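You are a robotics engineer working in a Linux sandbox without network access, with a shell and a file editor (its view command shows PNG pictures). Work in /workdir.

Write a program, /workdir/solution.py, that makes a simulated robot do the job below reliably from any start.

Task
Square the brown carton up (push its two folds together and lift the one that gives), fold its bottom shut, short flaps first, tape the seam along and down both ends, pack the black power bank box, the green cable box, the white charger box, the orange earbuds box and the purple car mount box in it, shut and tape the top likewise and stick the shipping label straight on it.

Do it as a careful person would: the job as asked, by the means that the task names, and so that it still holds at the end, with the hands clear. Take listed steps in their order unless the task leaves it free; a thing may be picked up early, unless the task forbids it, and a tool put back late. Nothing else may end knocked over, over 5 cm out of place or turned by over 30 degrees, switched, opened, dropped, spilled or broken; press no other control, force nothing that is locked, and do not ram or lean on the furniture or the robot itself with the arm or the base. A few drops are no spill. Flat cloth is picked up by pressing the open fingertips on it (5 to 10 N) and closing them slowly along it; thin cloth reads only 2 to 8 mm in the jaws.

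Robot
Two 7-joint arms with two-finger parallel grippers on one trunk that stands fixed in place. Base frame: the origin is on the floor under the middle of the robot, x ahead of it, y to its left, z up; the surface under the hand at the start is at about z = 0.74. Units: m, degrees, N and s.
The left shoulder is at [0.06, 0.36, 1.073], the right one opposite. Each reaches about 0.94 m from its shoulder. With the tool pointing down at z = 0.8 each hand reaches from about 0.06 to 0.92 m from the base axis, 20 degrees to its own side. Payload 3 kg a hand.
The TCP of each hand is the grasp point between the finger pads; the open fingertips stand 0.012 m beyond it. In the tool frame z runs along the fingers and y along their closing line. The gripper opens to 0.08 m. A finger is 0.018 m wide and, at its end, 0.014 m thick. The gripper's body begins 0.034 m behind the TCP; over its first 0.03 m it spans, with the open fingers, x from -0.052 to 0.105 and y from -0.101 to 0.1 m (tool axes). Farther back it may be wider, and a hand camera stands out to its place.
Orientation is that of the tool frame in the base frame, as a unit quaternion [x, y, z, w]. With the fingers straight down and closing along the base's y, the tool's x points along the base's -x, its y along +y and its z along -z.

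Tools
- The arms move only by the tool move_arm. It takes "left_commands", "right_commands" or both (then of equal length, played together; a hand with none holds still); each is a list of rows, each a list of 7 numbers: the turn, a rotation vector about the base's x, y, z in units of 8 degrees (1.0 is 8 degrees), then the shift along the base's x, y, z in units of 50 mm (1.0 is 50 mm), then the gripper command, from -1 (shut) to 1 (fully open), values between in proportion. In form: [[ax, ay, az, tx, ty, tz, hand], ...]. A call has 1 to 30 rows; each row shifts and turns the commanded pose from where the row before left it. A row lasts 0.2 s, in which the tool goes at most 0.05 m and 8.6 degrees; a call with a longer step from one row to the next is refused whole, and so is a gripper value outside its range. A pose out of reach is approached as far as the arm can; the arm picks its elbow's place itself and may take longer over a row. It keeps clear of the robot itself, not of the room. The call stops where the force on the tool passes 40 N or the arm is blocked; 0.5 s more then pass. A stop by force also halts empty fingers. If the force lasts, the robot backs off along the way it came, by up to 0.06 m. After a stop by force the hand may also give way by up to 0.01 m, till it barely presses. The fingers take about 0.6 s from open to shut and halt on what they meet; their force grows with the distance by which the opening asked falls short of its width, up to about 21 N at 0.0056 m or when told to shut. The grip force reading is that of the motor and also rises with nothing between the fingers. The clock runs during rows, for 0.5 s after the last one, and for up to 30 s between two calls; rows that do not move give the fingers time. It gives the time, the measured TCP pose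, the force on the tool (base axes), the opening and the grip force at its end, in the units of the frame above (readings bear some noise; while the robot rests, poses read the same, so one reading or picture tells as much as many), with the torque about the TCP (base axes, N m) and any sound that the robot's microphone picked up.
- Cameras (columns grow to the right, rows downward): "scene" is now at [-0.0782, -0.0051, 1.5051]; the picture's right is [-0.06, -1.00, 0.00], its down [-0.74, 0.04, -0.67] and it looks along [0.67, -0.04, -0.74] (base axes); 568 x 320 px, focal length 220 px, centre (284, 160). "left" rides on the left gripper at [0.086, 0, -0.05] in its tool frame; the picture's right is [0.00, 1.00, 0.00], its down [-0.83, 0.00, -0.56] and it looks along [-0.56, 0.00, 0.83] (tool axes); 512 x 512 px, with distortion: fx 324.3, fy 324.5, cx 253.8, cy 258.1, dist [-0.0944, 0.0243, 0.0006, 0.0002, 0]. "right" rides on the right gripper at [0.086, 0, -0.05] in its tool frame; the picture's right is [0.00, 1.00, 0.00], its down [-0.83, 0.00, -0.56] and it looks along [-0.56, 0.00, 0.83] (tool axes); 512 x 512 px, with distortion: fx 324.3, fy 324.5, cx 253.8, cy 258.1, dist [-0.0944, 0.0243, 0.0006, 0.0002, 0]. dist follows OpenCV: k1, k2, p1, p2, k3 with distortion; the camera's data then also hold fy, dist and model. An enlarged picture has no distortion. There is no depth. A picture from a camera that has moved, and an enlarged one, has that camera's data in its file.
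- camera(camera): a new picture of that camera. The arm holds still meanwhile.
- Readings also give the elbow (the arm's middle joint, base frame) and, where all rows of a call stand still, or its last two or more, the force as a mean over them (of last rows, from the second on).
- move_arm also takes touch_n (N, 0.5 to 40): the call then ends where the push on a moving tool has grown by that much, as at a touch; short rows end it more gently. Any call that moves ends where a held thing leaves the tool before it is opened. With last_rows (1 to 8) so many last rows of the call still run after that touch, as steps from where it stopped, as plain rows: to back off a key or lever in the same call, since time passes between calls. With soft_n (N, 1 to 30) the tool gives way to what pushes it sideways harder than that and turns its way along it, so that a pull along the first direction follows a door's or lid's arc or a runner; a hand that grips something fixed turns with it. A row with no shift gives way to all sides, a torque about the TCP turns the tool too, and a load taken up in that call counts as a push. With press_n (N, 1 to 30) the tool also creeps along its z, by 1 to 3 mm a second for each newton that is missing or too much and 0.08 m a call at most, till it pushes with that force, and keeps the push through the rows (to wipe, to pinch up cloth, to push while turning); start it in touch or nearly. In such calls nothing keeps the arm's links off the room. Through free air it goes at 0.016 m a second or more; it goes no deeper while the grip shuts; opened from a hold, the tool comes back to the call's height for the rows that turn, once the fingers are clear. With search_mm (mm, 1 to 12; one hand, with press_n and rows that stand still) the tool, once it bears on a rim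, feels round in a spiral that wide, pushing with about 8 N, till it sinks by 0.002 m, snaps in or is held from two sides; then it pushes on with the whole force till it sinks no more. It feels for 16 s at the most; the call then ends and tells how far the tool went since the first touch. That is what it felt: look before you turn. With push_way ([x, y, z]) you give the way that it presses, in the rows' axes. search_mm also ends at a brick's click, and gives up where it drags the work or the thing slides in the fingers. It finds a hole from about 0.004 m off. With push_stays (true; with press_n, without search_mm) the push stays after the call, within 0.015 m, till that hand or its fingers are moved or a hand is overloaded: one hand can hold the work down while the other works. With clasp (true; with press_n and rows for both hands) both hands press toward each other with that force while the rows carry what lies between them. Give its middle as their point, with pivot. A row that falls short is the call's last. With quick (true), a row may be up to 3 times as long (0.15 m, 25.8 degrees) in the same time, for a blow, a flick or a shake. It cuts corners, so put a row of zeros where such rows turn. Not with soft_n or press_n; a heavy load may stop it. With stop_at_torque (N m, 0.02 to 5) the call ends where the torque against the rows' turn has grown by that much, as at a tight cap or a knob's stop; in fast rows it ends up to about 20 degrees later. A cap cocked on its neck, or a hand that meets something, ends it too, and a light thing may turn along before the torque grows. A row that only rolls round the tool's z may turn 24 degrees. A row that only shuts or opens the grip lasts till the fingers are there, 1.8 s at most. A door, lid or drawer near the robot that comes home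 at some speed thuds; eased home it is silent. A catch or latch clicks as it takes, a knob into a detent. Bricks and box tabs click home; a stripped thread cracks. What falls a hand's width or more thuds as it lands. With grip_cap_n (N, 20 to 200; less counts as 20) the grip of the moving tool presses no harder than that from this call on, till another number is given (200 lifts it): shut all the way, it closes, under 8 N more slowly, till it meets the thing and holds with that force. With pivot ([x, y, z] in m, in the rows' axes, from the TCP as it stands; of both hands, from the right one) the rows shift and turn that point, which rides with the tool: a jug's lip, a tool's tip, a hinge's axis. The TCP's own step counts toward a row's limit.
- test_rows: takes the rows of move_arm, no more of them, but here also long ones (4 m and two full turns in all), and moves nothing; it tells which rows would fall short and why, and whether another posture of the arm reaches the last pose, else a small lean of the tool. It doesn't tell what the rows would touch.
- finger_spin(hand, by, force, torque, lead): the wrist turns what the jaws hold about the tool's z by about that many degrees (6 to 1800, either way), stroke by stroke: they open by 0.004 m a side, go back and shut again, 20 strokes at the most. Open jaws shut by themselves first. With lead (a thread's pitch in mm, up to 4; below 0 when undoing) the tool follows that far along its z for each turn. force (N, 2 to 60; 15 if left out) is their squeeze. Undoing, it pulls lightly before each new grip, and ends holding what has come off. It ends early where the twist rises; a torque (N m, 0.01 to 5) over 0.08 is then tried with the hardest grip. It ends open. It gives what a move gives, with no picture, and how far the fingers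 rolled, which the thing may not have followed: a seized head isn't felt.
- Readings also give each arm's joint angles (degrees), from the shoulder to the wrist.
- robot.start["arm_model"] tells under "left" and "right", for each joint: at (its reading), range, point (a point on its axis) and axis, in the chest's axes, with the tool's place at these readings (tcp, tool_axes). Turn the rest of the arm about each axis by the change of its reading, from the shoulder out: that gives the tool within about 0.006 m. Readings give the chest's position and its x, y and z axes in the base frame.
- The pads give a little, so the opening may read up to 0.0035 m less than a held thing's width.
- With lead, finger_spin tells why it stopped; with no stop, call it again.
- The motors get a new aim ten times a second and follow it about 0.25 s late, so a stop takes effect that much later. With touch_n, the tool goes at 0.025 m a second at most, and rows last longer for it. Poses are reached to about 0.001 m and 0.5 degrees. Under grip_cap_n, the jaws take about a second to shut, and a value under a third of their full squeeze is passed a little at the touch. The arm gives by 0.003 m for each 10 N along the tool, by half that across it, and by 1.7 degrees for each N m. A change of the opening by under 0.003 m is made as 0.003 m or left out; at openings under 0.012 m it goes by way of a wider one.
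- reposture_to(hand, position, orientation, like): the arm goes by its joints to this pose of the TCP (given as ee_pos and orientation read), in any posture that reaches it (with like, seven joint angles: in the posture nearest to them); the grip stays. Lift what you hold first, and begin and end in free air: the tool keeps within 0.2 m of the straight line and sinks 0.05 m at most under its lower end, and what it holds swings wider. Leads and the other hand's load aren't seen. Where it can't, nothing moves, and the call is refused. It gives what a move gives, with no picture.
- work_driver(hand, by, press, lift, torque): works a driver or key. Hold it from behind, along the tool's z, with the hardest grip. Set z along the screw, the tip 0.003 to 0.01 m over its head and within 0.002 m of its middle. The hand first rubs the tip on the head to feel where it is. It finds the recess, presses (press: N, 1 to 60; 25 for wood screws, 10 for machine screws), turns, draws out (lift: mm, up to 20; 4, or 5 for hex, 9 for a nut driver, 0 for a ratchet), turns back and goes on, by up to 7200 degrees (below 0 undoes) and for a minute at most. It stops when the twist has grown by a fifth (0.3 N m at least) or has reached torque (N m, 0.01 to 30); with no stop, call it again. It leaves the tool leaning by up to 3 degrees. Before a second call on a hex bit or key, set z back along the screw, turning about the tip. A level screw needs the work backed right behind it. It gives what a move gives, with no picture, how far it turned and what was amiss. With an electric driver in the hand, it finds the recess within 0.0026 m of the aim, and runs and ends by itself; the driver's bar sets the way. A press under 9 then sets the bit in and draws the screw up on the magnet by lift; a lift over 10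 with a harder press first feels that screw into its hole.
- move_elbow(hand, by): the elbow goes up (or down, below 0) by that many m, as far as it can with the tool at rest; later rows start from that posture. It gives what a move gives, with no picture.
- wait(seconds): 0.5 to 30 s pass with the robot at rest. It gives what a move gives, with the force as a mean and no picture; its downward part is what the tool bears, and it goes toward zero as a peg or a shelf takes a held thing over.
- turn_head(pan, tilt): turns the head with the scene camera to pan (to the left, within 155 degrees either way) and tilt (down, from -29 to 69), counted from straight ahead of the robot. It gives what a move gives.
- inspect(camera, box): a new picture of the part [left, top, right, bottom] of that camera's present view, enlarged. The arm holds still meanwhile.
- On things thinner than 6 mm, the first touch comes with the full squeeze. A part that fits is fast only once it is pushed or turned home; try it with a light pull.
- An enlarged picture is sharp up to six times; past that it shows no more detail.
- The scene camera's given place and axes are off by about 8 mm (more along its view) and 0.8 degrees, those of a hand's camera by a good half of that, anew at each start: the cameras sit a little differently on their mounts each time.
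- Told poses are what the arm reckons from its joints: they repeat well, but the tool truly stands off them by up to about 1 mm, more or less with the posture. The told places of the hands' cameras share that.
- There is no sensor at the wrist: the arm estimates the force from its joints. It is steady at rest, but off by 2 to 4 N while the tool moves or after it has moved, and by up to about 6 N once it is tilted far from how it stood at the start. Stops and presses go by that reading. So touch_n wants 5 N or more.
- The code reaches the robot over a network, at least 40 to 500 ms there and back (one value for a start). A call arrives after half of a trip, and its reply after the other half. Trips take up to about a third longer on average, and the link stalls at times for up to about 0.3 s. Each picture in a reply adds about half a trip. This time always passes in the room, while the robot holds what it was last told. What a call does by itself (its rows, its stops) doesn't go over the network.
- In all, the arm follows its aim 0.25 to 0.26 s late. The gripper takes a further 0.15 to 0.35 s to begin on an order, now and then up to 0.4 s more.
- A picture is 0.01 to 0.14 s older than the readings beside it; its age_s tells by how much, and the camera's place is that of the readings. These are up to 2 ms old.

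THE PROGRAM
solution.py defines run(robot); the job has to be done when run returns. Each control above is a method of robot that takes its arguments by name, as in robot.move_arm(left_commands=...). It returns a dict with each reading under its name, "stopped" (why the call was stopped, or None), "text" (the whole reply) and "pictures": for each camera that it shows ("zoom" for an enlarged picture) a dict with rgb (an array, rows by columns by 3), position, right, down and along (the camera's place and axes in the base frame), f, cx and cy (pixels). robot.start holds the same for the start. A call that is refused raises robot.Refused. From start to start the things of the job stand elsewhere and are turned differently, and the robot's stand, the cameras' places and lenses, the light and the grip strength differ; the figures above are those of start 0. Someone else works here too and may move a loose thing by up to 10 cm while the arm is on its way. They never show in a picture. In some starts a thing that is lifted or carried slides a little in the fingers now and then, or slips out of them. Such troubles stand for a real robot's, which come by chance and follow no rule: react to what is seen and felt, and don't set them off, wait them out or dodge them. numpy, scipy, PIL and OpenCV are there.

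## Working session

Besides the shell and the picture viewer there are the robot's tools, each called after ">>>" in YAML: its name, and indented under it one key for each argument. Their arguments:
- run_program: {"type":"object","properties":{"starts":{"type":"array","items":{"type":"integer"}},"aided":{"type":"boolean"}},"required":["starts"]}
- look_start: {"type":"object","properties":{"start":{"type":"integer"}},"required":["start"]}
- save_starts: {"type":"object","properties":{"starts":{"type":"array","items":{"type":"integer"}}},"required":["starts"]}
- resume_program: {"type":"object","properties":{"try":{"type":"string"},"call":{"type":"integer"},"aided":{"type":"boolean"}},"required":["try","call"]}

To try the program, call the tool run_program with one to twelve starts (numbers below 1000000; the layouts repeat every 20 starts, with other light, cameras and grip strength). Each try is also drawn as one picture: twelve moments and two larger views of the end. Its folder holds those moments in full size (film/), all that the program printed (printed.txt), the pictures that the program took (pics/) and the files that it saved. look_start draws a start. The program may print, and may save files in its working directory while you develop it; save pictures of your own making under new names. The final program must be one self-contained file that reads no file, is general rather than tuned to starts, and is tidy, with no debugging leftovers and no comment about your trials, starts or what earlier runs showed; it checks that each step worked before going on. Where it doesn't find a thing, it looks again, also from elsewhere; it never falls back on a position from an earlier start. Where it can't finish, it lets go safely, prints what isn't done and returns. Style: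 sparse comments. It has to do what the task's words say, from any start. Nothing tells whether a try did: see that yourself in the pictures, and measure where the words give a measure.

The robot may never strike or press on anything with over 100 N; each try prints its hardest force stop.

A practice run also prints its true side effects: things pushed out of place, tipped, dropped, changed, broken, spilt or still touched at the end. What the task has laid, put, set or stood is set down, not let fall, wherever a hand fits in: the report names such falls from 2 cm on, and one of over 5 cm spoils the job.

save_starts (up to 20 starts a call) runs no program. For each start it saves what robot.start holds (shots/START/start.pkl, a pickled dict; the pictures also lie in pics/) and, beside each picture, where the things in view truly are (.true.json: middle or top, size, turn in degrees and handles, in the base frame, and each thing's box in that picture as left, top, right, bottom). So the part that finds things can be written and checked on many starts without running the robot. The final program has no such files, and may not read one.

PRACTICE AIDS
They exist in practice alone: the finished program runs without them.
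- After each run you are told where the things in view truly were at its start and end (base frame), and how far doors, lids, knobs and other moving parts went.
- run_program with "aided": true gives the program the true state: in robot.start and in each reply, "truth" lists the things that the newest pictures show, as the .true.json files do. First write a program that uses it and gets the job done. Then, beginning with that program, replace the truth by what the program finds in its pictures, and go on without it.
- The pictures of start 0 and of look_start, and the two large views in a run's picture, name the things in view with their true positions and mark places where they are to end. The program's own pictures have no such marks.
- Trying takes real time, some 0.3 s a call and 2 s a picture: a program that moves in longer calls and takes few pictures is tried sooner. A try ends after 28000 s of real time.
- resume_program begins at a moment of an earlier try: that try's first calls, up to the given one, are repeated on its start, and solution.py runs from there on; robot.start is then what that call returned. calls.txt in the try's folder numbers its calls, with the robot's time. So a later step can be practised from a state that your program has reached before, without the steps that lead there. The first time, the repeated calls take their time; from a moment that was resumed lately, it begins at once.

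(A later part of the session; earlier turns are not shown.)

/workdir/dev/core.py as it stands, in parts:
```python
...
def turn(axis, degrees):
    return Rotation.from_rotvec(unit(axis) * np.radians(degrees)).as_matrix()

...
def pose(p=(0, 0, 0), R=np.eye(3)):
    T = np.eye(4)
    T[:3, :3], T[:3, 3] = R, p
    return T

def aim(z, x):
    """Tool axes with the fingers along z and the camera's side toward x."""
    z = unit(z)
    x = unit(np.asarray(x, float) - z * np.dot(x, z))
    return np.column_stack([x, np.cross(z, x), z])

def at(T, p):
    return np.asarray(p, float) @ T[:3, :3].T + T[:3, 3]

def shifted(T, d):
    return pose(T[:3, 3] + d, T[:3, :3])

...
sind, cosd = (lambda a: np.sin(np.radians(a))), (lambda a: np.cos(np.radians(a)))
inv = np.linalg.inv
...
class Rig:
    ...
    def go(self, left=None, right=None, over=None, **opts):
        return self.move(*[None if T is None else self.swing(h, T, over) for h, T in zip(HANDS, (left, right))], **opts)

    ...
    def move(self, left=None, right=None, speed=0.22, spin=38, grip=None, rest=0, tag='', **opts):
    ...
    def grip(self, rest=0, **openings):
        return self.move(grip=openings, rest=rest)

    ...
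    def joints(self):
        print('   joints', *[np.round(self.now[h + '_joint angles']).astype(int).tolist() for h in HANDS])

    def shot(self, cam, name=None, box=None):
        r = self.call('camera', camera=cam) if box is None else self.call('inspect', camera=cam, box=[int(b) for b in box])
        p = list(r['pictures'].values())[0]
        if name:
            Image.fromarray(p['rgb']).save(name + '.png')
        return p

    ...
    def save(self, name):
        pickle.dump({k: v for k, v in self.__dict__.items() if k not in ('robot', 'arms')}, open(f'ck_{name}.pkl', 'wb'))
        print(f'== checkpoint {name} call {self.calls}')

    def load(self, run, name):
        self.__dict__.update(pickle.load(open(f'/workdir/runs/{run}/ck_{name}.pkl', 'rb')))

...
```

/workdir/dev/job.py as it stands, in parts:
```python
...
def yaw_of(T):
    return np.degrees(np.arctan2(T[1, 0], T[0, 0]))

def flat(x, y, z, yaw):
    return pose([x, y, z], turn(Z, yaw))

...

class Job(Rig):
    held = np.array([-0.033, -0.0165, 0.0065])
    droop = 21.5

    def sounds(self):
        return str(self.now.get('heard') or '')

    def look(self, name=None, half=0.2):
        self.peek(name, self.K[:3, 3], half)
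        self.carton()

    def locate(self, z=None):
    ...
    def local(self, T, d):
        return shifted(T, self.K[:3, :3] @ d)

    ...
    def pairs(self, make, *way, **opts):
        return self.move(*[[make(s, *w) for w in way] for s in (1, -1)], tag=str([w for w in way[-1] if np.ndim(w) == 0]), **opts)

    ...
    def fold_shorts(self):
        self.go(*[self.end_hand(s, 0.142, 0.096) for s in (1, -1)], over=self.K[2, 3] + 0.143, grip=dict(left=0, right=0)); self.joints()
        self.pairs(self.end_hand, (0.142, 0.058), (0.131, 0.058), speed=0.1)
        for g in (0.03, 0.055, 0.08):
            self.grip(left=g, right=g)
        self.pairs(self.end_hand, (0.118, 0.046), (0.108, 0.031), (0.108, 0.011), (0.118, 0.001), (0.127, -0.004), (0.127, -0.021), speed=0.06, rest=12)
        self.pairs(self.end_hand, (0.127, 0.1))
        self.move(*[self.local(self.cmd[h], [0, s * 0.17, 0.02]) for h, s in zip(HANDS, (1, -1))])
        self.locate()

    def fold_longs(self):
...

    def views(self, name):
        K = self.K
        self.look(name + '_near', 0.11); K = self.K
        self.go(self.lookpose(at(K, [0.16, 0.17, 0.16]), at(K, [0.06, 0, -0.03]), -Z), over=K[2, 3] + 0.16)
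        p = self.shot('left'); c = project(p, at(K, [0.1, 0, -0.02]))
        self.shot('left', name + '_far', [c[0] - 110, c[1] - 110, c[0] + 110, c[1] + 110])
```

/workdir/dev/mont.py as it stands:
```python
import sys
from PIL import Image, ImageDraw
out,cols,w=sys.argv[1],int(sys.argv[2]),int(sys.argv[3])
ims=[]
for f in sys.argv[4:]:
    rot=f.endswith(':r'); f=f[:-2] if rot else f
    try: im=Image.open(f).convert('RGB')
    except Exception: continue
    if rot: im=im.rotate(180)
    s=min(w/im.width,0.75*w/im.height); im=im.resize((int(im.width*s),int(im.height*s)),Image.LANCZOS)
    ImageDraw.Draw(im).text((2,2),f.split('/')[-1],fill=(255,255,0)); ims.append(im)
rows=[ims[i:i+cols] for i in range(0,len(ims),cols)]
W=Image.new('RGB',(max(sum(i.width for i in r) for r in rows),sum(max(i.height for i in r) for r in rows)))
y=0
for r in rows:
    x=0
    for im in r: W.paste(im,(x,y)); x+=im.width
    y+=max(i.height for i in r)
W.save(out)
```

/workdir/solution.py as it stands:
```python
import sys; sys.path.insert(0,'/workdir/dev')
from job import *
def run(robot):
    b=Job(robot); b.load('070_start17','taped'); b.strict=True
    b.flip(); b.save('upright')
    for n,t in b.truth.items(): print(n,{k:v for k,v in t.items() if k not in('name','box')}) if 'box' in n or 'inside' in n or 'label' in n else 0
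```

```bash
cd /workdir; cat > tmp/pack.py <<'E'
import sys; sys.path.insert(0,'dev')
from core import *
def box(xs,ys,zs,n=7):
    g=np.array(np.meshgrid(*[np.linspace(a,b,n) for a,b in (xs,ys,zs)])).reshape(3,-1).T
    return g
parts=dict(body=box((-.03,.03),(-.101,.101),(-.034,-.105)),block=box((-.052,-.03),(-.02,.02),(-.042,-.085)),
 cam=np.array([[x,y,z] for a,b in (((.071,-.059),(.092,-.046)),((.092,-.046),(.109,-.067)),((.028,-.089),(.07,-.0726))) for x,z in np.linspace(a,b,5) for y in (-.013,.013)]),
 wrist=np.array([[.044*cosd(a),.044*sind(a),z] for a in range(0,360,15) for z in np.linspace(-.105,-.2,12)]))
def clear(P,splay):
    x,y,z=np.abs(P[:,0]),P[:,1],P[:,2]
    cx=np.where(z<.17,.110-x,1)
    out=[cx.min()]
    for s in (1,-1):
        u=s*y-.075; h=z-.095
        c=np.where(h<0,-u,np.where(u*sind(splay)+h*cosd(splay)<.08,-u*cosd(splay)+h*sind(splay),1))
        out.append(c.min())
    return np.round(np.array(out)*1000).astype(int)
def hand(x,y,z,roll,pitch):
    return pose([x,y,z],turn(Y,-roll)@turn(X,pitch)@aim(-Z,Y))
for name,z,roll in (('side',.045,20),('side',.05,25),('push',.028,8),('black',.028,0),('green',.052,0),('orange',.08,0)):
  for pitch in (15,20,25,30):
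    best=None
    for y in np.arange(-.02,.03,.002):
        T=hand(0,y,z,roll,pitch); b=at(T,parts['body']); T[0,3]=-(b[:,0].max()+b[:,0].min())/2
        c={k:clear(at(T,P),33) for k,P in parts.items()}
        m=min(min(v[1:]) for v in c.values())
        if best is None or m>best[0]: best=(m,y,T[0,3],{k:v.tolist() for k,v in c.items()},at(T,parts['body'])[:,2].min())
    print(name,roll,pitch,'margin',best[0],'y %.3f x %.3f'%best[1:3],best[3],'low %.3f'%best[4])
E
python tmp/pack.py; grep -n "splay" -A14 runs/052_start0/solution.py | head -50
```

```text
side 20 15 margin 4 y -0.000 x 0.023 {'body': [1, 52, 18], 'block': [78, 100, 5], 'cam': [89, 4, 84], 'wrist': [43, 79, 23]} low 0.034
side 20 20 margin 5 y 0.008 x 0.022 {'body': [0, 43, 19], 'block': [76, 99, 5], 'cam': [86, 5, 84], 'wrist': [41, 81, 20]} low 0.031
side 20 25 margin 7 y 0.016 x 0.022 {'body': [0, 40, 19], 'block': [75, 98, 8], 'cam': [83, 7, 84], 'wrist': [41, 83, 17]} low 0.027
side 20 30 margin 10 y 0.024 x 0.021 {'body': [-1, 37, 21], 'block': [74, 94, 10], 'cam': [80, 10, 83], 'wrist': [40, 84, 14]} low 0.024
side 25 15 margin 5 y -0.000 x 0.028 {'body': [1, 49, 19], 'block': [75, 99, 5], 'cam': [87, 5, 85], 'wrist': [34, 80, 23]} low 0.030
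side 25 20 margin 6 y 0.008 x 0.028 {'body': [0, 46, 19], 'block': [73, 97, 6], 'cam': [83, 6, 85], 'wrist': [35, 82, 20]} low 0.027
side 25 25 margin 8 y 0.016 x 0.027 {'body': [0, 43, 17], 'block': [72, 96, 8], 'cam': [80, 8, 84], 'wrist': [33, 83, 18]} low 0.024
side 25 30 margin 10 y 0.024 x 0.025 {'body': [-1, 40, 21], 'block': [71, 96, 10], 'cam': [76, 10, 83], 'wrist': [32, 84, 15]} low 0.020
push 8 15 margin 0 y -0.002 x 0.009 {'body': [4, 53, 17], 'block': [85, 106, 1], 'cam': [93, 0, 77], 'wrist': [56, 76, 15]} low 0.039
push 8 20 margin 1 y 0.004 x 0.009 {'body': [4, 53, 16], 'block': [84, 108, 1], 'cam': [92, 3, 76], 'wrist': [55, 80, 10]} low 0.035
push 8 25 margin 4 y 0.012 x 0.009 {'body': [4, 47, 13], 'block': [84, 108, 4], 'cam': [91, 5, 75], 'wrist': [55, 81, 7]} low 0.032
push 8 30 margin 6 y 0.022 x 0.008 {'body': [4, 43, 17], 'block': [83, 100, 9], 'cam': [90, 6, 76], 'wrist': [55, 81, 6]} low 0.028
black 0 15 margin 1 y -0.002 x -0.000 {'body': [9, 57, 21], 'block': [90, 106, 2], 'cam': [97, 1, 79], 'wrist': [66, 77, 15]} low 0.053
black 0 20 margin 3 y 0.006 x -0.000 {'body': [9, 52, 23], 'block': [90, 107, 3], 'cam': [97, 3, 79], 'wrist': [66, 79, 12]} low 0.050
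black 0 25 margin 5 y 0.014 x -0.000 {'body': [9, 48, 21], 'block': [90, 106, 6], 'cam': [97, 5, 78], 'wrist': [66, 80, 9]} low 0.046
black 0 30 margin 6 y 0.022 x -0.000 {'body': [9, 44, 20], 'block': [90, 100, 9], 'cam': [97, 7, 77], 'wrist': [66, 82, 6]} low 0.042
green 0 15 margin 10 y -0.000 x -0.000 {'body': [9, 53, 29], 'block': [90, 101, 10], 'cam': [97, 12, 94], 'wrist': [66, 88, 30]} low 0.077
green 0 20 margin 12 y 0.010 x -0.000 {'body': [9, 48, 32], 'block': [90, 100, 13], 'cam': [97, 12, 95], 'wrist': [66, 88, 29]} low 0.074
green 0 25 margin 14 y 0.018 x -0.000 {'body': [9, 37, 35], 'block': [90, 94, 14], 'cam': [97, 15, 95], 'wrist': [66, 90, 26]} low 0.070
green 0 30 margin 15 y 0.028 x -0.000 {'body': [9, 33, 37], 'block': [90, 93, 15], 'cam': [97, 15, 96], 'wrist': [66, 90, 25]} low 0.066
orange 0 15 margin 22 y 0.004 x -0.000 {'body': [9, 57, 40], 'block': [90, 103, 22], 'cam': [97, 24, 112], 'wrist': [1000, 100, 49]} low 0.105
orange 0 20 margin 24 y 0.012 x -0.000 {'body': [9, 54, 43], 'block': [90, 96, 24], 'cam': [97, 26, 112], 'wrist': [79, 102, 46]} low 0.102
orange 0 25 margin 27 y 0.022 x -0.000 {'body': [9, 49, 48], 'block': [90, 88, 28], 'cam': [97, 27, 113], 'wrist': [72, 102, 44]} low 0.098
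orange 0 30 margin 29 y 0.028 x -0.000 {'body': [9, 48, 51], 'block': [90, 82, 29], 'cam': [97, 30, 111], 'wrist': [67, 105, 40]} low 0.094
6:    b.splay(); b.look('a'); b.save('splayed')
7-    b.move(*[b.side_hand(s,-38,out=0.05) for s in (1,-1)])
8-    b.move(*[b.side_hand(s,-38,out=0.02) for s in (1,-1)])
9-    b.verbose=True
10-    last=-38
11-    for a in (0,15,30,45):
12-        b.pairs(b.side_hand,*[(x,) for x in np.linspace(last,a,4)],speed=0.05,rest=8); b.look()
13-        b.verbose=False
14-        b.pairs(b.side_hand,*[(x,) for x in np.linspace(a,-38,4)],speed=0.1,rest=3); b.look()
15-        b.verbose=True
```

```bash
cd /workdir; grep -n "def splay" -B8 -A16 dev/job_old.py; cut -c1-210 runs/052_start0/printed.txt | head -24
```

```text
#32 t61  | l [0.543, 0.053, 1.031] e[0, 4, 1] 0d F[2.4, -2.6, 2.5] g60.0/0 | r [0.542, -0.073, 1.031] e[-1, 2, 1] 0d F[-0.4, 0.3, -0.5] g60.0/0 
#33 t62 (-6,) | l [0.542, 0.052, 0.991] e[-1, 3, 1] 0d F[-0.3, -2.0, 0.9] g60.0/0 | r [0.543, -0.074, 0.991] e[0, 1, 0] 0d F[-0.7, -0.3, 0.5] g60.0/0 
#34 t67 (np.float64(66.0),) | l [0.543, 0.114, 0.959] e[0, 3, 3] 0d F[1.5, -5.4, 5.0] g60.0/0 | r [0.542, -0.135, 0.958] e[-1, 2, 2] 0d F[-0.7, 2.4, 3.1] g60.0/1 
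   carton  [ [0.541, 0.065, 0.866] y-180.0 t90] [i [0.542, -0.012, 0.911] y-180.0 tNone] Bw=90 Bbf=-64 Btf=0 lbf=0 fbf=-64 lw=90 ftf=-0 rbf=0
#36 t68  | l [0.542, 0.115, 1.036] e[-1, 4, 0] 0d F[2.7, 0.4, 0.9] g60.0/0 | r [0.542, -0.136, 1.036] e[-1, 1, 0] 0d F[-0.1, 0.0, -0.5] g60.0/0 
   carton  [ [0.542, 0.06, 0.866] y-180.0 t90] [i [0.542, -0.016, 0.911] y-180.0 tNone] Bw=91 Bbf=-33 Btf=1 lbf=0 fbf=-33 lw=89 rw=89 rbf=0
== checkpoint splayed call 37
#38 t70  | l [0.542, 0.162, 0.938] e[-1, 4, 1] 0d F[0.5, -0.8, 2.3] g60.0/0 | r [0.542, -0.183, 0.937] e[-1, 1, 0] 0d F[-0.3, -0.5, -0.6] g60.0/0 
#39 t71  | l [0.542, 0.139, 0.956] e[-1, 4, 1] 0d F[1.3, -1.8, 0.9] g60.0/0 | r [0.542, -0.16, 0.956] e[-1, 1, 0] 0d F[-0.1, -1.0, -1.1] g60.0/0 
#40 t75 (np.float64(0.0),) | l [0.543, 0.086, 0.989] e[0, 5, 2] 0d F[2.7, 4.3, 0.9] g60.0/0 | r [0.542, -0.107, 0.988] e[-1, 0, 1] 0d F[-1.1, -4.8, -1.3] g60.0/0 
   carton  [ [0.555, 0.066, 0.926] y-180.0 t91] [i [0.555, -0.011, 0.969] y-180.0 tNone] Bw=101 Bbf=-21 Btf=1 lbf=0 fbf=-21 lw=79 ftf=-0 rbf=0
   carton  [ [0.557, 0.064, 0.866] y-180.0 t90] [i [0.557, -0.013, 0.911] y-180.0 tNone] Bw=105 Bbf=-25 Btf=1 lbf=0 fbf=-25 lw=75 ftf=0 rbf=0
#44 t82 (np.float64(15.0),) | l [0.542, 0.067, 0.988] e[-1, 4, 1] 0d F[1.3, -0.2, 1.7] g60.0/0 | r [0.543, -0.088, 0.987] e[0, 1, 0] 0d F[0.3, -1.2, 0.6] g60.0/0 
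   carton  [ [0.604, 0.027, 0.866] y-180.0 t90] [i [0.604, -0.05, 0.911] y-180.0 tNone] Bw=152 Bbf=-19 lbf=0 fbf=-18 lw=28 ftf=0 rw=28 rbf=0
   carton  [ [0.604, 0.028, 0.866] y-180.0 t90] [i [0.604, -0.049, 0.911] y-180.0 tNone] Bw=121 Bbf=-25 Btf=1 lbf=0 fbf=-28 lw=59 rw=59 rbf=0
#48 t89 (np.float64(30.0),) | l [0.543, 0.051, 0.985] e[0, 5, 4] 0d F[3.8, 1.3, 4.6] g60.0/0 | r [0.542, -0.07, 0.982] e[-1, 1, 1] 0d F[-0.4, -2.3, -0.6] g60.0/0 
   carton  [ [0.605, -0.004, 0.866] y-180.0 t90] [i [0.605, -0.08, 0.911] y-180.0 tNone] Bw=169 Bbf=-16 lbf=0 fbf=-32 lw=11 ftf=-4 rw=11 rbf=0
   carton  [ [0.604, 0.002, 0.866] y180.0 t89] [i [0.604, -0.074, 0.912] y180.0 tNone] Bw=135 Bbf=-25 Btf=0 lbf=0 fbf=-30 lw=45 rw=45 rbf=0
#52 t97 (np.float64(45.0),) | l [0.544, 0.036, 0.975] e[1, 6, 4] 0d F[2.3, 4.1, 11.3] g60.0/0 | r [0.542, -0.056, 0.972] e[-1, 0, 1] 0d F[0.2, -3.0, 0.0] g60.0/0 
   carton  [ [0.606, -0.032, 0.866] y180.0 t86] [i [0.606, -0.105, 0.916] y180.0 tNone] Bw=178 Bbf=-6 lbf=0 fbf=-51 lw=2 ftf=-6 rw=2 rbf=0
   carton  [ [0.604, -0.044, 0.866] y171.0 t87] [i [0.592, -0.117, 0.915] y171.0 tNone] Bw=146 Bbf=-17 Btf=1 lbf=0 fbf=-32 lw=34 rw=34 rbf=0
```

```bash
cd /workdir; python - <<'E'
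s=open('dev/job.py').read()
s=s.replace("class Job(Rig):","""BOXES = {'purple car mount box': (0.05, 0.062, 0.034), 'white charger box': (0.052, 0.07, 0.034), 'black power bank box': (0.056, 0.1, 0.028),
         'green cable box': (0.042, 0.1, 0.024), 'orange earbuds box': (0.052, 0.052, 0.03)}
PITCH = 27

class Job(Rig):""")
s=s.replace("    def views(self, name):",'''    def inner_hand(self, s, a, lift=0):
        r, tilt = 0.062, np.interp(a, [0, 40], [10, 0])
        p = [0, s * (0.068 + r * sind(a) - 0.002 * cosd(a)), r * cosd(a) + 0.002 * sind(a) + lift]
        return self.K @ pose(p, turn(X, -s * tilt) @ aim(-Z, s * Y)) @ pose(-0.012 * Z)

    def splay(self):
        self.go(*[self.inner_hand(s, -7, 0.045) for s in (1, -1)], over=0.98, grip=dict(left=0.06, right=0.06)); self.joints()
        self.pairs(self.inner_hand, (-7,), speed=0.1)
        self.pairs(self.inner_hand, *[(a,) for a in range(0, 71, 10)], speed=0.05, rest=5)
        self.pairs(self.inner_hand, (35, 0.01), (30, 0.07), speed=0.1)
        self.move(None, self.local(self.cmd['right'], [0, -0.2, 0.08]))
        self.locate()

    def in_carton(self, roll, z, x=0):
        return self.K @ pose([0.064 * sind(roll) + x, 0.018, z - 0.095], turn(Y, -roll) @ turn(X, PITCH) @ aim(-Z, Y))

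    def pack(self):
        level = 0
        for (name, (width, _, height)), side in zip(BOXES.items(), (1, -1, 0, 0, 0)):
            t = self.truth[name]
            B = flat(*t['centre'][:2], t['foot_top_z'][1] + 0.001, t['yaw'] + 90)
            far = 1 if B[0, 3] > 0.56 else -1
            grasp = B @ pose(R=turn(Y, -far * PITCH) @ aim(-Z, far * X))
            self.go(shifted(grasp, 0.07 * Z), over=0.985, grip=dict(left=0.08)); self.joints()
            self.shot('left', name.split()[0])
            self.move(grasp, speed=0.1)
            self.grip(left=0, rest=4)
            self.move(shifted(grasp, 0.03 * Z), speed=0.08)
            self.go(self.in_carton(0, 0.23), over=0.985); self.joints()
            if side:
                z = 0.005 + (height + 0.001) * cosd(22) + width / 2 * sind(22)
                self.move([self.in_carton(0, 0.09)], speed=0.12)
                self.move([self.in_carton(side * 11, 0.08), self.in_carton(side * 22, z + 0.015), self.in_carton(side * 22, z)], speed=0.06, spin=25, rest=1)
                self.grip(left=0.08, rest=2)
                self.move([self.in_carton(side * 22, 0.065), self.in_carton(side * 11, 0.07), self.in_carton(0, 0.07)], speed=0.06, spin=25)
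                self.grip(left=0)
                self.shot('left', name.split()[0] + '_in'); print('   ', self.where(name))
                self.move([self.in_carton(-side * 8, 0.06), self.in_carton(-side * 8, 0.032), self.in_carton(0, 0.032)], speed=0.05)
                for g in (0.022, 0.044, 0.066):
                    self.grip(left=g)
                self.move(self.in_carton(0, 0.23), grip=dict(left=0.05), speed=0.15)
            else:
                level += height
                self.move([self.in_carton(0, level + 0.025)], speed=0.12)
                self.move([self.in_carton(0, level + (0.002 if level < 0.03 else -0.001))], speed=0.04, rest=1)
                self.grip(left=width + 0.012, rest=2)
                self.move(self.in_carton(0, 0.23), speed=0.15)
            self.shot('left', name.split()[0] + '_out'); print('   ', self.where(name))
            self.locate()

    def where(self, name):
        t = self.truth[name]
        return name, np.round(at(inv(self.K), t['centre']) + 0.095 * Z, 3).tolist(), round(t['yaw'] - yaw_of(self.K)), t['tilt'], t['call'] == self.calls

    def views(self, name):''')
open('dev/job.py','w').write(s)
open('solution.py','w').write('''import sys; sys.path.insert(0,'/workdir/dev')
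from job import *
def run(robot):
    b=Job(robot); b.load('071_start17','upright'); b.strict=True
    b.splay(); b.save('splayed'); b.pack(); b.save('packed')
''')
E
```

```text
(no output)
```

>>> resume_program:
  try: "071_start17"
  call: 132
  aided: true

```text
start 17: the program ran to its end; ended at 445 s after 80 calls; force stops 0; side effects: none; picture: runs/072_start17/film.png
truly, at the start (base frame, m): brown carton middle [0.401, 0.025, 0.742], turned -65.0 degrees; black power bank box middle [0.397, 0.256, 0.762], turned -94.0 degrees; brown carton inside top [0.361, 0.006, 0.818], turned -65.0 degrees; green cable box middle [0.485, 0.363, 0.76], turned -94.0 degrees; white charger box middle [0.515, 0.252, 0.765], turned -92.0 degrees; orange earbuds box middle [0.6, 0.359, 0.763], turned -92.0 degrees; purple car mount box middle [0.612, 0.249, 0.765], turned -90.0 degrees; shipping label middle [0.479, -0.507, 0.815], turned -83.0 degrees; leaflet middle [0.79, -0.035, 0.873], turned -90.0 degrees; picking mat middle [0.498, 0.307, 0.744], turned -92.0 degrees; brown carton back top flap middle [0.545, -0.073, 0.751], turned to 0.0 degrees (shut 90.0, open 0.0); brown carton left top flap middle [0.463, 0.093, 0.748], turned to 0.0 degrees (shut 90.0, open 0.0); brown carton back wall middle [0.465, -0.111, 0.751], turned to 178.0 degrees (shut 90.0, open 0.0); red tape gun middle [0.499, -0.308, 0.769], turned 12.0 degrees; brown carton front top flap middle [0.481, 0.063, 0.742], turned to 0.0 degrees (shut 90.0, open 0.0); brown carton left wall middle [0.386, 0.057, 0.748], turned to 2.0 degrees (shut 90.0, open 0.0)
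truly, at the end (base frame, m): brown carton middle [0.394, 0.057, 0.792], turned -12.0 degrees; black power bank box middle [0.383, 0.0, 0.758], turned 168.0 degrees; brown carton inside top [0.378, -0.018, 0.748], turned -12.0 degrees; green cable box middle [0.383, 0.0, 0.784], turned 168.0 degrees; white charger box middle [0.308, 0.015, 0.764], turned 168.0 degrees; orange earbuds box middle [0.383, -0.001, 0.811], turned -12.0 degrees; purple car mount box middle [0.456, -0.014, 0.764], turned -11.0 degrees; shipping label middle [0.479, -0.507, 0.815], turned -83.0 degrees; brown carton front top flap middle [0.399, 0.078, 0.875], turned to -33.8 degrees (shut 90.0, open 0.0); brown carton left top flap middle [0.271, 0.004, 0.877], turned to -1.5 degrees (shut 90.0, open 0.0); brown carton right top flap middle [0.491, -0.042, 0.877], turned to 0.0 degrees (shut 90.0, open 0.0); brown carton back top flap middle [0.364, -0.116, 0.874], turned to -35.1 degrees (shut 90.0, open 0.0); brown carton back wall middle [0.368, -0.095, 0.792], turned to 92.4 degrees (shut 90.0, open 0.0); brown carton left wall middle [0.272, 0.004, 0.792], turned to 87.6 degrees (shut 90.0, open 0.0); brown carton right wall middle [0.491, -0.042, 0.792], turned to 87.6 degrees (shut 90.0, open 0.0); brown carton front bottom flap middle [0.386, 0.019, 0.742], turned to 90.1 degrees (shut 90.0, open 0.0)
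truly, parts that move: brown carton back top flap turns from 90 (shut) to 0 (open) degrees: 0 at the start, -69.5 to 7.9 on the way, -35.1 at the end; brown carton left top flap turns from 90 (shut) to 0 (open) degrees: 0 at the start, -1.5 to 0.1 on the way, -1.5 at the end; brown carton back wall turns from 90 (shut) to 0 (open) degrees: 178 at the start, 92.4 to 178 on the way, 92.4 at the end; brown carton front top flap turns from 90 (shut) to 0 (open) degrees: 0 at the start, -67.5 to 7.3 on the way, -33.8 at the end; brown carton left wall turns from 90 (shut) to 0 (open) degrees: 2 at the start, 2 to 87.6 on the way, 87.6 at the end; brown carton front bottom flap turns from 90 (shut) to 0 (open) degrees: 90.2 at the start, 90.1 to 90.2 on the way, 90.1 at the end; brown carton left bottom flap turns from 90 (shut) to 0 (open) degrees: 89.9 at the start, 89.8 to 89.9 on the way, 89.8 at the end; brown carton right bottom flap turns from 90 (shut) to 0 (open) degrees: 89.9 at the start, 89.7 to 89.9 on the way, 89.7 at the end
0 
#186 t396  | l [0.383, 0.001, 0.979] e[1, 1, 1] 0d F[-1.6, -0.2, 0.7] g67.8/0 
    ('black power bank box', [0.001, 0.019, 0.01], 180, 0, True)
   carton  [ [0.394, 0.057, 0.792] y-12.0 t90] [i [0.378, -0.018, 0.748] y-12.0 tNone] Btf=-35 ltf=-2 Bw=92 ftf=-34 lw=88 fbf=90 rw=88 rtf=0
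   moved [0. 0.] 0.0 True
#189 t402  | l [0.485, 0.364, 0.846] e[0, 1, 3] 0d F[-0.1, -0.4, 2.6] g79.8/0 
   joints [-8, 17, 8, 131, -5, 59, 0] [-10, -57, 18, 165, 18, 71, -84]
#191 t404  | l [0.485, 0.363, 0.775] e[0, 0, 2] 0d F[-0.7, -0.5, 2.3] g79.8/0 
#192 t407  | l [0.485, 0.363, 0.775] e[0, 0, 2] 0d F[-0.3, -0.6, 2.0] g40.9/19 
#193 t408  | l [0.485, 0.364, 0.804] e[0, 1, 1] 0d F[-1.0, -0.6, 0.9] g40.9/19 
#194 t413  | l [0.383, -0.0, 0.98] e[1, 0, 2] 0d F[-1.5, -0.6, 1.1] g40.9/19 
   joints [20, 8, 36, 123, -25, 72, -33] [-10, -57, 18, 165, 18, 71, -84]
#195 t415  | l [0.382, 0.0, 0.826] e[1, 1, 1] 0d F[-1.4, -1.4, 1.0] g40.9/19 
#196 t417  | l [0.382, 0.0, 0.801] e[1, 1, 2] 0d F[-2.1, -1.0, 1.0] g40.9/20 
#197 t419  | l [0.382, 0.0, 0.801] e[1, 1, 2] 0d F[-2.1, -1.1, 1.3] g54.0/0 
#198 t421  | l [0.383, -0.0, 0.979] e[1, 0, 1] 0d F[-1.9, -0.3, 0.8] g54.0/0 
    ('green cable box', [0.001, 0.019, 0.036], 180, 0, True)
   carton  [ [0.394, 0.057, 0.792] y-12.0 t90] [i [0.378, -0.018, 0.748] y-12.0 tNone] Btf=-35 ltf=-2 Bw=92 ftf=-34 lw=88 fbf=90 rw=88 rtf=0
   moved [0. 0.] 0.0 True
#201 t426  | l [0.601, 0.359, 0.851] e[1, 0, 2] 0d F[0.3, 0.1, 1.3] g80.0/0 
   joints [-6, 20, 8, 144, 11, -12, -192] [-10, -57, 18, 165, 18, 71, -84]
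#203 t428  | l [0.601, 0.36, 0.78] e[1, 1, 1] 0d F[-0.9, -0.3, 1.4] g80.0/0 
#204 t431  | l [0.601, 0.36, 0.78] e[1, 1, 1] 0d F[-0.9, -0.1, 0.6] g50.9/21 
#205 t432  | l [0.6, 0.36, 0.81] e[1, 1, 1] 0d F[0.8, 0.6, -0.9] g50.9/21 
#206 t437  | l [0.382, 0.001, 0.979] e[1, 1, 1] 0d F[-1.3, -0.3, 1.0] g50.9/21 
   joints [14, 8, 42, 124, -26, 72, -33] [-9, -57, 18, 165, 18, 71, -84]
#207 t439  | l [0.383, 0.001, 0.856] e[1, 1, 1] 0d F[-1.9, -1.1, 1.0] g50.9/21 
#208 t441  | l [0.383, 0.0, 0.83] e[1, 1, 1] 0d F[-1.5, -0.8, 0.7] g50.9/20 
#209 t442  | l [0.383, 0.0, 0.83] e[1, 1, 1] 0d F[-1.4, -0.7, 1.1] g63.8/0 
#210 t444  | l [0.383, 0.001, 0.979] e[1, 1, 1] 0d F[-0.6, -1.4, 0.6] g63.8/0 
    ('orange earbuds box', [0.001, 0.018, 0.063], 0, 0, True)
   carton  [ [0.394, 0.057, 0.792] y-12.0 t90] [i [0.378, -0.018, 0.748] y-12.0 tNone] Btf=-35 ltf=-2 Bw=92 ftf=-34 lw=88 fbf=90 rw=88 rtf=0
   moved [0. 0.] 0.0 True
== checkpoint packed call 212
```

```bash
cd /workdir; cut -c1-150 runs/072_start17/printed.txt | head -64 | grep -v "^   carton"; cd runs/072_start17; rm -f ../../tmp/m.png; python ../../dev/mont.py ../../tmp/m.png 4 380 purple.png purple_in.png purple_out.png white.png white_in.png white_out.png black.png orange_out.png
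```

```text
#133 t293  | l [0.392, 0.042, 0.962] e[-1, -1, 1] 0d F[0.1, -0.3, 0.5] g60.0/0 | r [0.37, -0.074, 0.959] e[0, 2, -2] 0d F[0.2, 0.9, 1.6] g60.0/0 
   joints [15, -8, 27, 146, 20, 38, -74] [-4, -20, 48, 154, 36, 37, -64]
#134 t294 [-7] | l [0.393, 0.042, 0.917] e[-1, 0, 1] 0d F[0.8, 1.4, 2.1] g60.0/0 | r [0.37, -0.074, 0.915] e[-1, 2, -1] 0d F[0.8, 0.9, 2.3] g60.0/0 
#135 t299 [70] | l [0.406, 0.105, 0.881] e[0, -1, 3] 0d F[-1.1, -1.5, 6.7] g60.0/0 | r [0.358, -0.138, 0.878] e[0, 3, 0] 0d F[1.2, 2.3, 7.3] g60.0/0 
#136 t301 [30, 0.07] | l [0.4, 0.078, 0.98] e[-1, -1, 0] 0d F[-0.3, 0.5, 0.3] g60.0/0 | r [0.363, -0.111, 0.978] e[0, 2, -2] 0d F[0.1, 1.5, 1.4] g60.0
#137 t303  | r [0.325, -0.307, 1.057] e[0, 2, -2] 0d F[1.2, -0.2, 1.0] g60.0/0 
   moved [0. 0.] 0.0 True
== checkpoint splayed call 138
#139 t307  | l [0.612, 0.249, 0.854] e[0, 0, 1] 0d F[0.1, -0.1, 1.1] g80.0/0 
   joints [21, 23, -18, 133, -64, -4, -109] [-10, -57, 18, 165, 18, 71, -84]
#141 t309  | l [0.612, 0.249, 0.783] e[0, 0, 0] 0d F[-1.0, 0.3, 0.0] g80.0/0 
#142 t312  | l [0.612, 0.249, 0.783] e[0, 0, 0] 0d F[-0.8, -0.1, 0.6] g49.0/21 
#143 t313  | l [0.611, 0.249, 0.813] e[-1, 0, 0] 0d F[0.3, -0.9, -0.3] g49.0/21 
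#144 t317  | l [0.384, 0.0, 0.978] e[-1, 0, 0] 0d F[-1.3, -0.7, 1.4] g49.0/20 
   joints [17, 8, 39, 123, -25, 72, -32] [-10, -57, 18, 165, 18, 71, -84]
#145 t319  | l [0.384, 0.0, 0.838] e[-1, 0, 1] 0d F[-1.5, -0.9, 1.4] g49.0/21 
#146 t322  | l [0.408, -0.004, 0.795] e[-1, 0, 0] 0d F[-1.2, -0.4, 0.3] g49.0/21 
#147 t323  | l [0.408, -0.004, 0.795] e[-1, 0, 0] 0d F[-0.9, -0.3, 1.1] g80.0/0 
#148 t326  | l [0.384, -0.0, 0.819] e[-1, -1, 1] 0d F[-1.1, -0.4, 0.3] g80.0/0 
#149 t327  | l [0.384, 0.0, 0.819] e[-1, -1, 1] 0d F[-0.7, -0.6, 0.5] g0.0/17 
    ('purple car mount box', [0.04, 0.018, 0.016], 0, 0, True)
#151 t330  | l [0.385, 0.0, 0.78] e[-1, 0, 0] 0d F[-1.3, -0.2, 1.9] g0.0/16 
#152 t331  | l [0.385, 0.0, 0.78] e[-1, 0, 0] 0d F[-1.2, -0.1, 1.8] g22.0/0 
#153 t333  | l [0.385, 0.0, 0.78] e[-1, 0, 0] 0d F[-1.4, 0.0, 1.8] g44.1/0 
#154 t334  | l [0.385, 0.0, 0.78] e[-1, 0, 0] 0d F[-1.4, 0.0, 1.7] g65.9/0 
#155 t336  | l [0.385, 0.001, 0.979] e[-1, 0, 1] 0d F[-0.7, -1.1, 0.7] g50.0/0 
    ('purple car mount box', [0.072, 0.018, 0.016], 0, 0, True)
   moved [-0.0028 -0.0016] -1.0 True
#158 t342  | l [0.514, 0.252, 0.854] e[-1, 1, 1] 1d F[0.8, 0.8, 2.1] g80.0/0 
   joints [-1, 21, 13, 123, 0, 63, 10] [-10, -57, 18, 165, 18, 71, -84]
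#160 t344  | l [0.514, 0.252, 0.784] e[-1, 1, 1] 0d F[-0.2, -1.3, 1.5] g80.0/0 
#161 t346  | l [0.514, 0.252, 0.784] e[-1, 1, 1] 0d F[-0.9, -0.5, 4.4] g50.9/21 
#162 t347  | l [0.514, 0.252, 0.813] e[-1, 1, 0] 0d F[-0.1, -0.6, 0.2] g50.9/22 
#163 t353  | l [0.382, 0.0, 0.979] e[0, 0, 1] 0d F[-2.1, -1.0, 1.7] g50.9/21 
   joints [21, 7, 35, 124, -24, 72, -33] [-10, -57, 18, 165, 18, 71, -84]
#164 t355  | l [0.383, 0.0, 0.84] e[0, 1, 2] 0d F[-2.1, -1.7, 0.0] g50.9/20 
#165 t357  | l [0.359, 0.005, 0.796] e[0, 0, 1] 0d F[-0.9, -0.5, 2.6] g50.9/21 
#166 t359  | l [0.359, 0.005, 0.797] e[0, 0, 1] 0d F[-1.0, -0.6, 3.3] g80.0/0 
#167 t361  | l [0.382, 0.0, 0.82] e[0, 1, 2] 0d F[-2.7, -0.3, 1.8] g80.0/0 
#168 t363  | l [0.382, 0.0, 0.82] e[0, 1, 2] 0d F[-2.5, 0.0, 1.6] g0.0/16 
    ('white charger box', [-0.043, 0.018, 0.016], 180, 0, True)
#170 t365  | l [0.383, 0.0, 0.781] e[0, 1, 1] 0d F[-0.4, -0.7, 1.5] g0.0/17 
#171 t367  | l [0.383, 0.0, 0.781] e[0, 1, 1] 0d F[-0.4, -0.6, 1.7] g22.0/0 
#172 t368  | l [0.383, 0.0, 0.781] e[0, 1, 1] 0d F[-0.3, -0.6, 1.7] g44.1/0 
#173 t369  | l [0.383, 0.0, 0.781] e[0, 1, 1] 0d F[-0.5, -0.7, 1.4] g65.9/0 
#174 t371  | l [0.382, 0.0, 0.98] e[0, 1, 2] 0d F[-1.3, -0.9, 1.0] g50.0/0 
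    ('white charger box', [-0.074, 0.017, 0.016], 180, 0, True)
   moved [-0.001  -0.0002] 0.0 True
#177 t377  | l [0.397, 0.256, 0.849] e[0, 0, 2] 0d F[-0.4, -0.8, 2.0] g80.0/0 
   joints [0, 7, 15, 146, 4, 54, 8] [-10, -57, 18, 165, 18, 71, -84]
#179 t379  | l [0.397, 0.256, 0.779] e[0, 0, 2] 0d F[-0.6, 0.9, 2.6] g80.0/0 
#180 t382  | l [0.397, 0.256, 0.778] e[0, 0, 1] 0d F[-0.8, 0.5, 2.4] g55.9/21 
#181 t383  | l [0.397, 0.256, 0.809] e[0, 0, 2] 0d F[-0.4, 0.2, -0.2] g55.9/21 
#182 t388  | l [0.382, 0.0, 0.979] e[1, 1, 1] 0d F[-1.0, -1.1, -0.2] g55.9/21 
   joints [20, 8, 36, 123, -25, 72, -33] [-10, -57, 18, 165, 18, 71, -84]
#183 t391  | l [0.383, -0.0, 0.802] e[1, 0, 2] 0d F[-1.3, -0.7, 0.7] g55.9/21 
#184 t392  | l [0.383, -0.0, 0.78] e[1, 0, 2] 0d F[-1.0, -0.7, 1.3] g55.9/21 
#185 t394  | l [0.383, 0.0, 0.78] e[1, 0, 2] 0d F[-0.9, -0.8, 1.7] g67.8/0 
#186 t396  | l [0.383, 0.001, 0.979] e[1, 1, 1] 0d F[-1.6, -0.2, 0.7] g67.8/0 
    ('black power bank box', [0.001, 0.019, 0.01], 180, 0, True)
```

View /workdir/tmp/m.png

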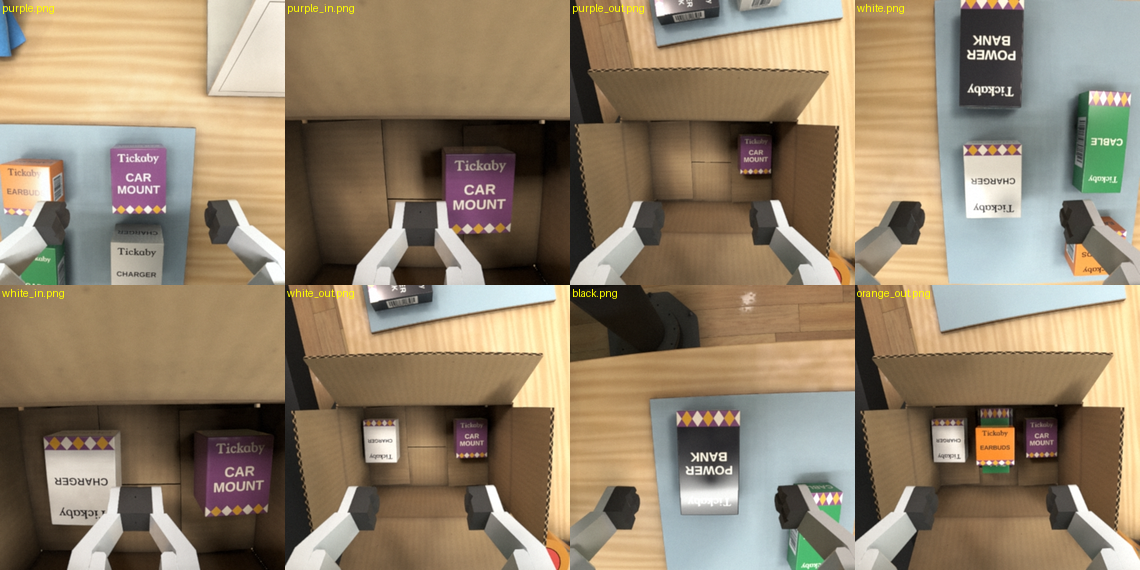

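```bash
cd /workdir; python - <<'E'
s=open('dev/job.py').read()
a=s.index("BOXES = {"); b=s.index("PITCH = 27")
s=s[:a]+"""# name: width, length, height, roll at the release, height of what it is laid on
BOXES = {'black power bank box': (0.056, 0.1, 0.028, 22, 0), 'green cable box': (0.042, 0.1, 0.024, -18, 0.008),
         'white charger box': (0.052, 0.07, 0.034, 0, -0.003), 'orange earbuds box': (0.052, 0.052, 0.03, 22, 0.03),
         'purple car mount box': (0.05, 0.062, 0.034, 0, 0.03)}
"""+s[b:]
a=s.index("    def pack(self)"); b=s.index("    def where(self")
s=s[:a]+'''    def pack(self):
        for name, (width, _, height, roll, level) in BOXES.items():
            t = self.truth[name]
            B = flat(*t['centre'][:2], t['foot_top_z'][1] + 0.002, t['yaw'] + 90)
            far = 1 if B[0, 3] > 0.6 else -1
            grasp = B @ pose(R=turn(Y, -far * PITCH) @ aim(-Z, far * X))
            self.go(shifted(grasp, 0.07 * Z), over=0.985, grip=dict(left=0.08))
            self.move(grasp, speed=0.1)
            self.grip(left=0, rest=2)
            self.move(shifted(grasp, 0.03 * Z), speed=0.08)
            self.go(self.in_carton(0, 0.23), over=0.985)
            z = level + 0.002 + (height + 0.002) * cosd(roll) + width / 2 * abs(sind(roll))
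            self.move([self.in_carton(0, z + 0.04)], speed=0.12)
            self.move([self.in_carton(roll * k, z + 0.04 - 0.03 * k) for k in (0.33, 0.67, 1)] + [self.in_carton(roll, z)], speed=0.05, spin=25, rest=1)
            self.grip(left=0.08 if roll else width + 0.012, rest=1)
            if roll:
                top, back = max(level, 0.0) + height, -np.sign(roll) * 10
                self.move([self.in_carton(roll * k, top + 0.033) for k in (1, 0.5, 0)], speed=0.06, spin=25)
                self.grip(left=0)
                self.shot('left', name.split()[0] + '_in'); print('   ', self.where(name))
                low = level + 0.028 if level > 0.02 else 0.027
                self.move([self.in_carton(back, top + 0.025), self.in_carton(back, low), self.in_carton(0, low)], speed=0.05)
                for g in (0.022, 0.044, 0.066):
                    self.grip(left=g)
            self.move(self.in_carton(0, 0.23), grip=dict(left=0.05) if roll else None, speed=0.15)
            self.shot('left', name.split()[0] + '_out'); print('   ', self.where(name))
            self.locate()

    def outer_hand(self, s, y, z):
        return self.K @ pose([0, s * y, z], turn(X, -s * np.interp(y, [0.05, 0.075], [12, 0])) @ aim(-Z, s * Y)) @ pose(-0.012 * Z)

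    def unsplay(self):
        self.go(*[self.outer_hand(s, 0.15, 0.1) for s in (1, -1)], over=0.98, grip=dict(left=0.06, right=0.06)); self.joints()
        self.pairs(self.outer_hand, (0.15, 0.048), (0.135, 0.048), speed=0.1)
        for a in (15, 25, 35):
            self.pairs(self.outer_hand, (0.088, 0.05), (0.088 - 0.05 * np.tan(np.radians(a)), 0.05), speed=0.04, rest=5); self.look()
            self.pairs(self.outer_hand, (0.088, 0.05), (0.12, 0.05), speed=0.06, rest=5); self.look()
            if min(self.truth[f'brown carton {n} top flap']['now'] for n in ('front', 'back')) > -7: break
        self.pairs(self.outer_hand, (0.13, 0.12))

'''+s[b:]
s=s.replace("(0.127, -0.021), speed=0.06, rest=12)","(0.127, -0.018), speed=0.06, rest=12); self.look()")
open('dev/job.py','w').write(s)
open('solution.py','w').write('''import sys; sys.path.insert(0,'/workdir/dev')
from job import *
def run(robot):
    b=Job(robot); b.load('072_start17','splayed'); b.strict=True
    b.verbose=False
    b.pack(); b.save('packed')
    b.verbose=True
    b.unsplay(); b.locate(); b.save('unsplayed')
    b.fold_shorts(); b.fold_longs(); b.save('shut2')
''')
E
```

```text
(no output)
```

>>> resume_program:
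  try: "072_start17"
  call: 138
  aided: true

```text
start 17: the program crashed; ended at 476 s after 88 calls; force stops 1, the hardest at 43 N; side effects: order carton left top is still touched; order carton right top is still touched; picture: runs/073_start17/film.png
truly, at the start (base frame, m): brown carton middle [0.401, 0.025, 0.742], turned -65.0 degrees; black power bank box middle [0.397, 0.256, 0.762], turned -94.0 degrees; brown carton inside top [0.361, 0.006, 0.818], turned -65.0 degrees; green cable box middle [0.485, 0.363, 0.76], turned -94.0 degrees; white charger box middle [0.515, 0.252, 0.765], turned -92.0 degrees; orange earbuds box middle [0.6, 0.359, 0.763], turned -92.0 degrees; purple car mount box middle [0.612, 0.249, 0.765], turned -90.0 degrees; shipping label middle [0.479, -0.507, 0.815], turned -83.0 degrees; leaflet middle [0.79, -0.035, 0.873], turned -90.0 degrees; picking mat middle [0.498, 0.307, 0.744], turned -92.0 degrees; brown carton back top flap middle [0.545, -0.073, 0.751], turned to 0.0 degrees (shut 90.0, open 0.0); brown carton left top flap middle [0.463, 0.093, 0.748], turned to 0.0 degrees (shut 90.0, open 0.0); brown carton back wall middle [0.465, -0.111, 0.751], turned to 178.0 degrees (shut 90.0, open 0.0); red tape gun middle [0.499, -0.308, 0.769], turned 12.0 degrees; brown carton front top flap middle [0.481, 0.063, 0.742], turned to 0.0 degrees (shut 90.0, open 0.0); brown carton left wall middle [0.386, 0.057, 0.748], turned to 2.0 degrees (shut 90.0, open 0.0)
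truly, at the end (base frame, m): brown carton middle [0.392, 0.055, 0.793], turned -13.0 degrees; black power bank box middle [0.454, -0.02, 0.762], turned 167.0 degrees; brown carton inside top [0.375, -0.019, 0.748], turned -13.0 degrees; green cable box middle [0.312, 0.011, 0.759], turned 167.0 degrees; white charger box middle [0.378, -0.005, 0.761], turned 167.0 degrees; orange earbuds box middle [0.451, -0.02, 0.791], turned 168.0 degrees; purple car mount box middle [0.378, -0.005, 0.795], turned -13.0 degrees; shipping label middle [0.479, -0.507, 0.815], turned -83.0 degrees; brown carton left top flap middle [0.27, 0.005, 0.877], turned to 2.4 degrees (shut 90.0, open 0.0); brown carton right top flap middle [0.484, -0.046, 0.878], turned to 2.4 degrees (shut 90.0, open 0.0); brown carton right wall middle [0.486, -0.046, 0.793], turned to 87.6 degrees (shut 90.0, open 0.0); brown carton left wall middle [0.269, 0.006, 0.793], turned to 87.6 degrees (shut 90.0, open 0.0); brown carton front top flap middle [0.392, 0.053, 0.882], turned to 4.1 degrees (shut 90.0, open 0.0); brown carton back top flap middle [0.363, -0.094, 0.882], turned to 2.6 degrees (shut 90.0, open 0.0); brown carton left bottom flap middle [0.306, -0.002, 0.746], turned to 89.7 degrees (shut 90.0, open 0.0); brown carton right bottom flap middle [0.449, -0.039, 0.746], turned to 89.7 degrees (shut 90.0, open 0.0)
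truly, parts that move: brown carton back top flap turns from 90 (shut) to 0 (open) degrees: 0 at the start, -69.5 to 15.8 on the way, 2.6 at the end; brown carton left top flap turns from 90 (shut) to 0 (open) degrees: 0 at the start, -1.5 to 2.5 on the way, 2.4 at the end; brown carton back wall turns from 90 (shut) to 0 (open) degrees: 178 at the start, 92.4 to 178 on the way, 92.4 at the end; brown carton front top flap turns from 90 (shut) to 0 (open) degrees: 0 at the start, -67.5 to 17.6 on the way, 4.1 at the end; brown carton left wall turns from 90 (shut) to 0 (open) degrees: 2 at the start, 2 to 87.6 on the way, 87.6 at the end; brown carton right top flap turns from 90 (shut) to 0 (open) degrees: 0 at the start, 0 to 2.5 on the way, 2.4 at the end; brown carton right wall turns from 90 (shut) to 0 (open) degrees: 87.6 at the start, 87.6 to 87.6 on the way, 87.6 at the end; brown carton front bottom flap turns from 90 (shut) to 0 (open) degrees: 90.1 at the start, 90 to 90.1 on the way, 90 at the end
-12.0 t90] [i [0.378, -0.018, 0.748] y-12.0 tNone] Btf=16 ltf=-1 Bw=92 ftf=18 lw=88 Bbf=90 fbf=90 rtf=0
#219 t462 [0.12, 0.05] | l [0.403, 0.096, 0.905] e[0, -3, 0] 0d F[0.1, -0.8, 1.0] g59.1/0 | r [0.353, -0.134, 0.903] e[0, 2, -2] 0d F[0.1, 2.6, 0.7] g60.0/0 
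   carton  [ [0.394, 0.057, 0.792] y-12.0 t90] [i [0.378, -0.018, 0.748] y-12.0 tNone] Btf=3 ltf=-1 Bw=92 ftf=4 lw=88 Bbf=90 fbf=90 rtf=0
#221 t463 [0.13, 0.12] | l [0.405, 0.107, 0.974] e[0, -3, 0] 0d F[-0.9, 0.0, 0.5] g59.1/0 | r [0.351, -0.143, 0.973] e[0, 2, -2] 0d F[-0.1, -0.9, 0.0] g60.0/0 
   carton  [ [0.394, 0.057, 0.792] y-12.0 t90] [i [0.378, -0.018, 0.748] y-12.0 tNone] Btf=3 ltf=-1 Bw=92 ftf=4 lw=88 Bbf=90 fbf=90 rtf=0
   moved [0. 0.] 0.0 True
== checkpoint unsplayed call 222
#223 t466  | l [0.238, 0.009, 0.951] e[-1, -3, 0] 0d F[-0.7, 0.6, 1.1] g0.0/17 | r [0.517, -0.045, 0.949] e[0, 2, -2] 0d F[-1.6, 1.8, -0.9] g0.0/15 
   joints [24, -20, 42, 154, 20, 42, -53] [-16, 16, 52, 124, -18, 47, -32]
#224 t468 [0.131, 0.058] | l [0.248, 0.005, 0.914] e[-1, -4, 1] 0d F[0.2, 0.3, 0.4] g0.0/16 | r [0.506, -0.042, 0.911] e[-1, 3, -2] 0d F[2.5, 1.4, -0.3] g0.0/15 
#225 t474  | l [0.243, 0.006, 0.914] e[-6, -3, 1] 1d F[-18.4, 4.3, 4.8] g25.6/0 | r [0.512, -0.046, 0.912] e[6, 0, -1] 1d F[19.6, -2.9, -3.2] g25.6/0 
#226 t475  | l [0.233, 0.008, 0.914] e[-17, -1, 1] 1d F[-17.8, 4.9, 5.9] g50.2/0 | r [0.525, -0.053, 0.914] e[19, -8, 1] 2d F[16.1, -1.0, -3.7] g50.5/0 {'stopped': 'stopped in row 1 (left hand): the force on the tool passed its limit at 43 N (the readings'}
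   joints [22, -13, 44, 156, 16, 35, -50] [-13, 20, 47, 126, -24, 41, -27]
Traceback (most recent call last):
  File "solution.py", line 9, in run
    b.fold_shorts(); b.fold_longs(); b.save('shut2')
    ~~~~~~~~~~~~~^^
  File "/workdir/dev/job.py", line 135, in fold_shorts
    self.grip(left=g, right=g)
    ~~~~~~~~~^^^^^^^^^^^^^^^^^
  File "/workdir/dev/core.py", line 182, in grip
    return self.move(grip=openings, rest=rest)
           ~~~~~~~~~^^^^^^^^^^^^^^^^^^^^^^^^^^
  File "/workdir/dev/core.py", line 176, in move
    raise Stuck(r['stopped'])
core.Stuck: stopped in row 1 (left hand): the force on the tool passed its limit at 43 N (the readings are from after the stop); the commanded pose is now the measured one
```

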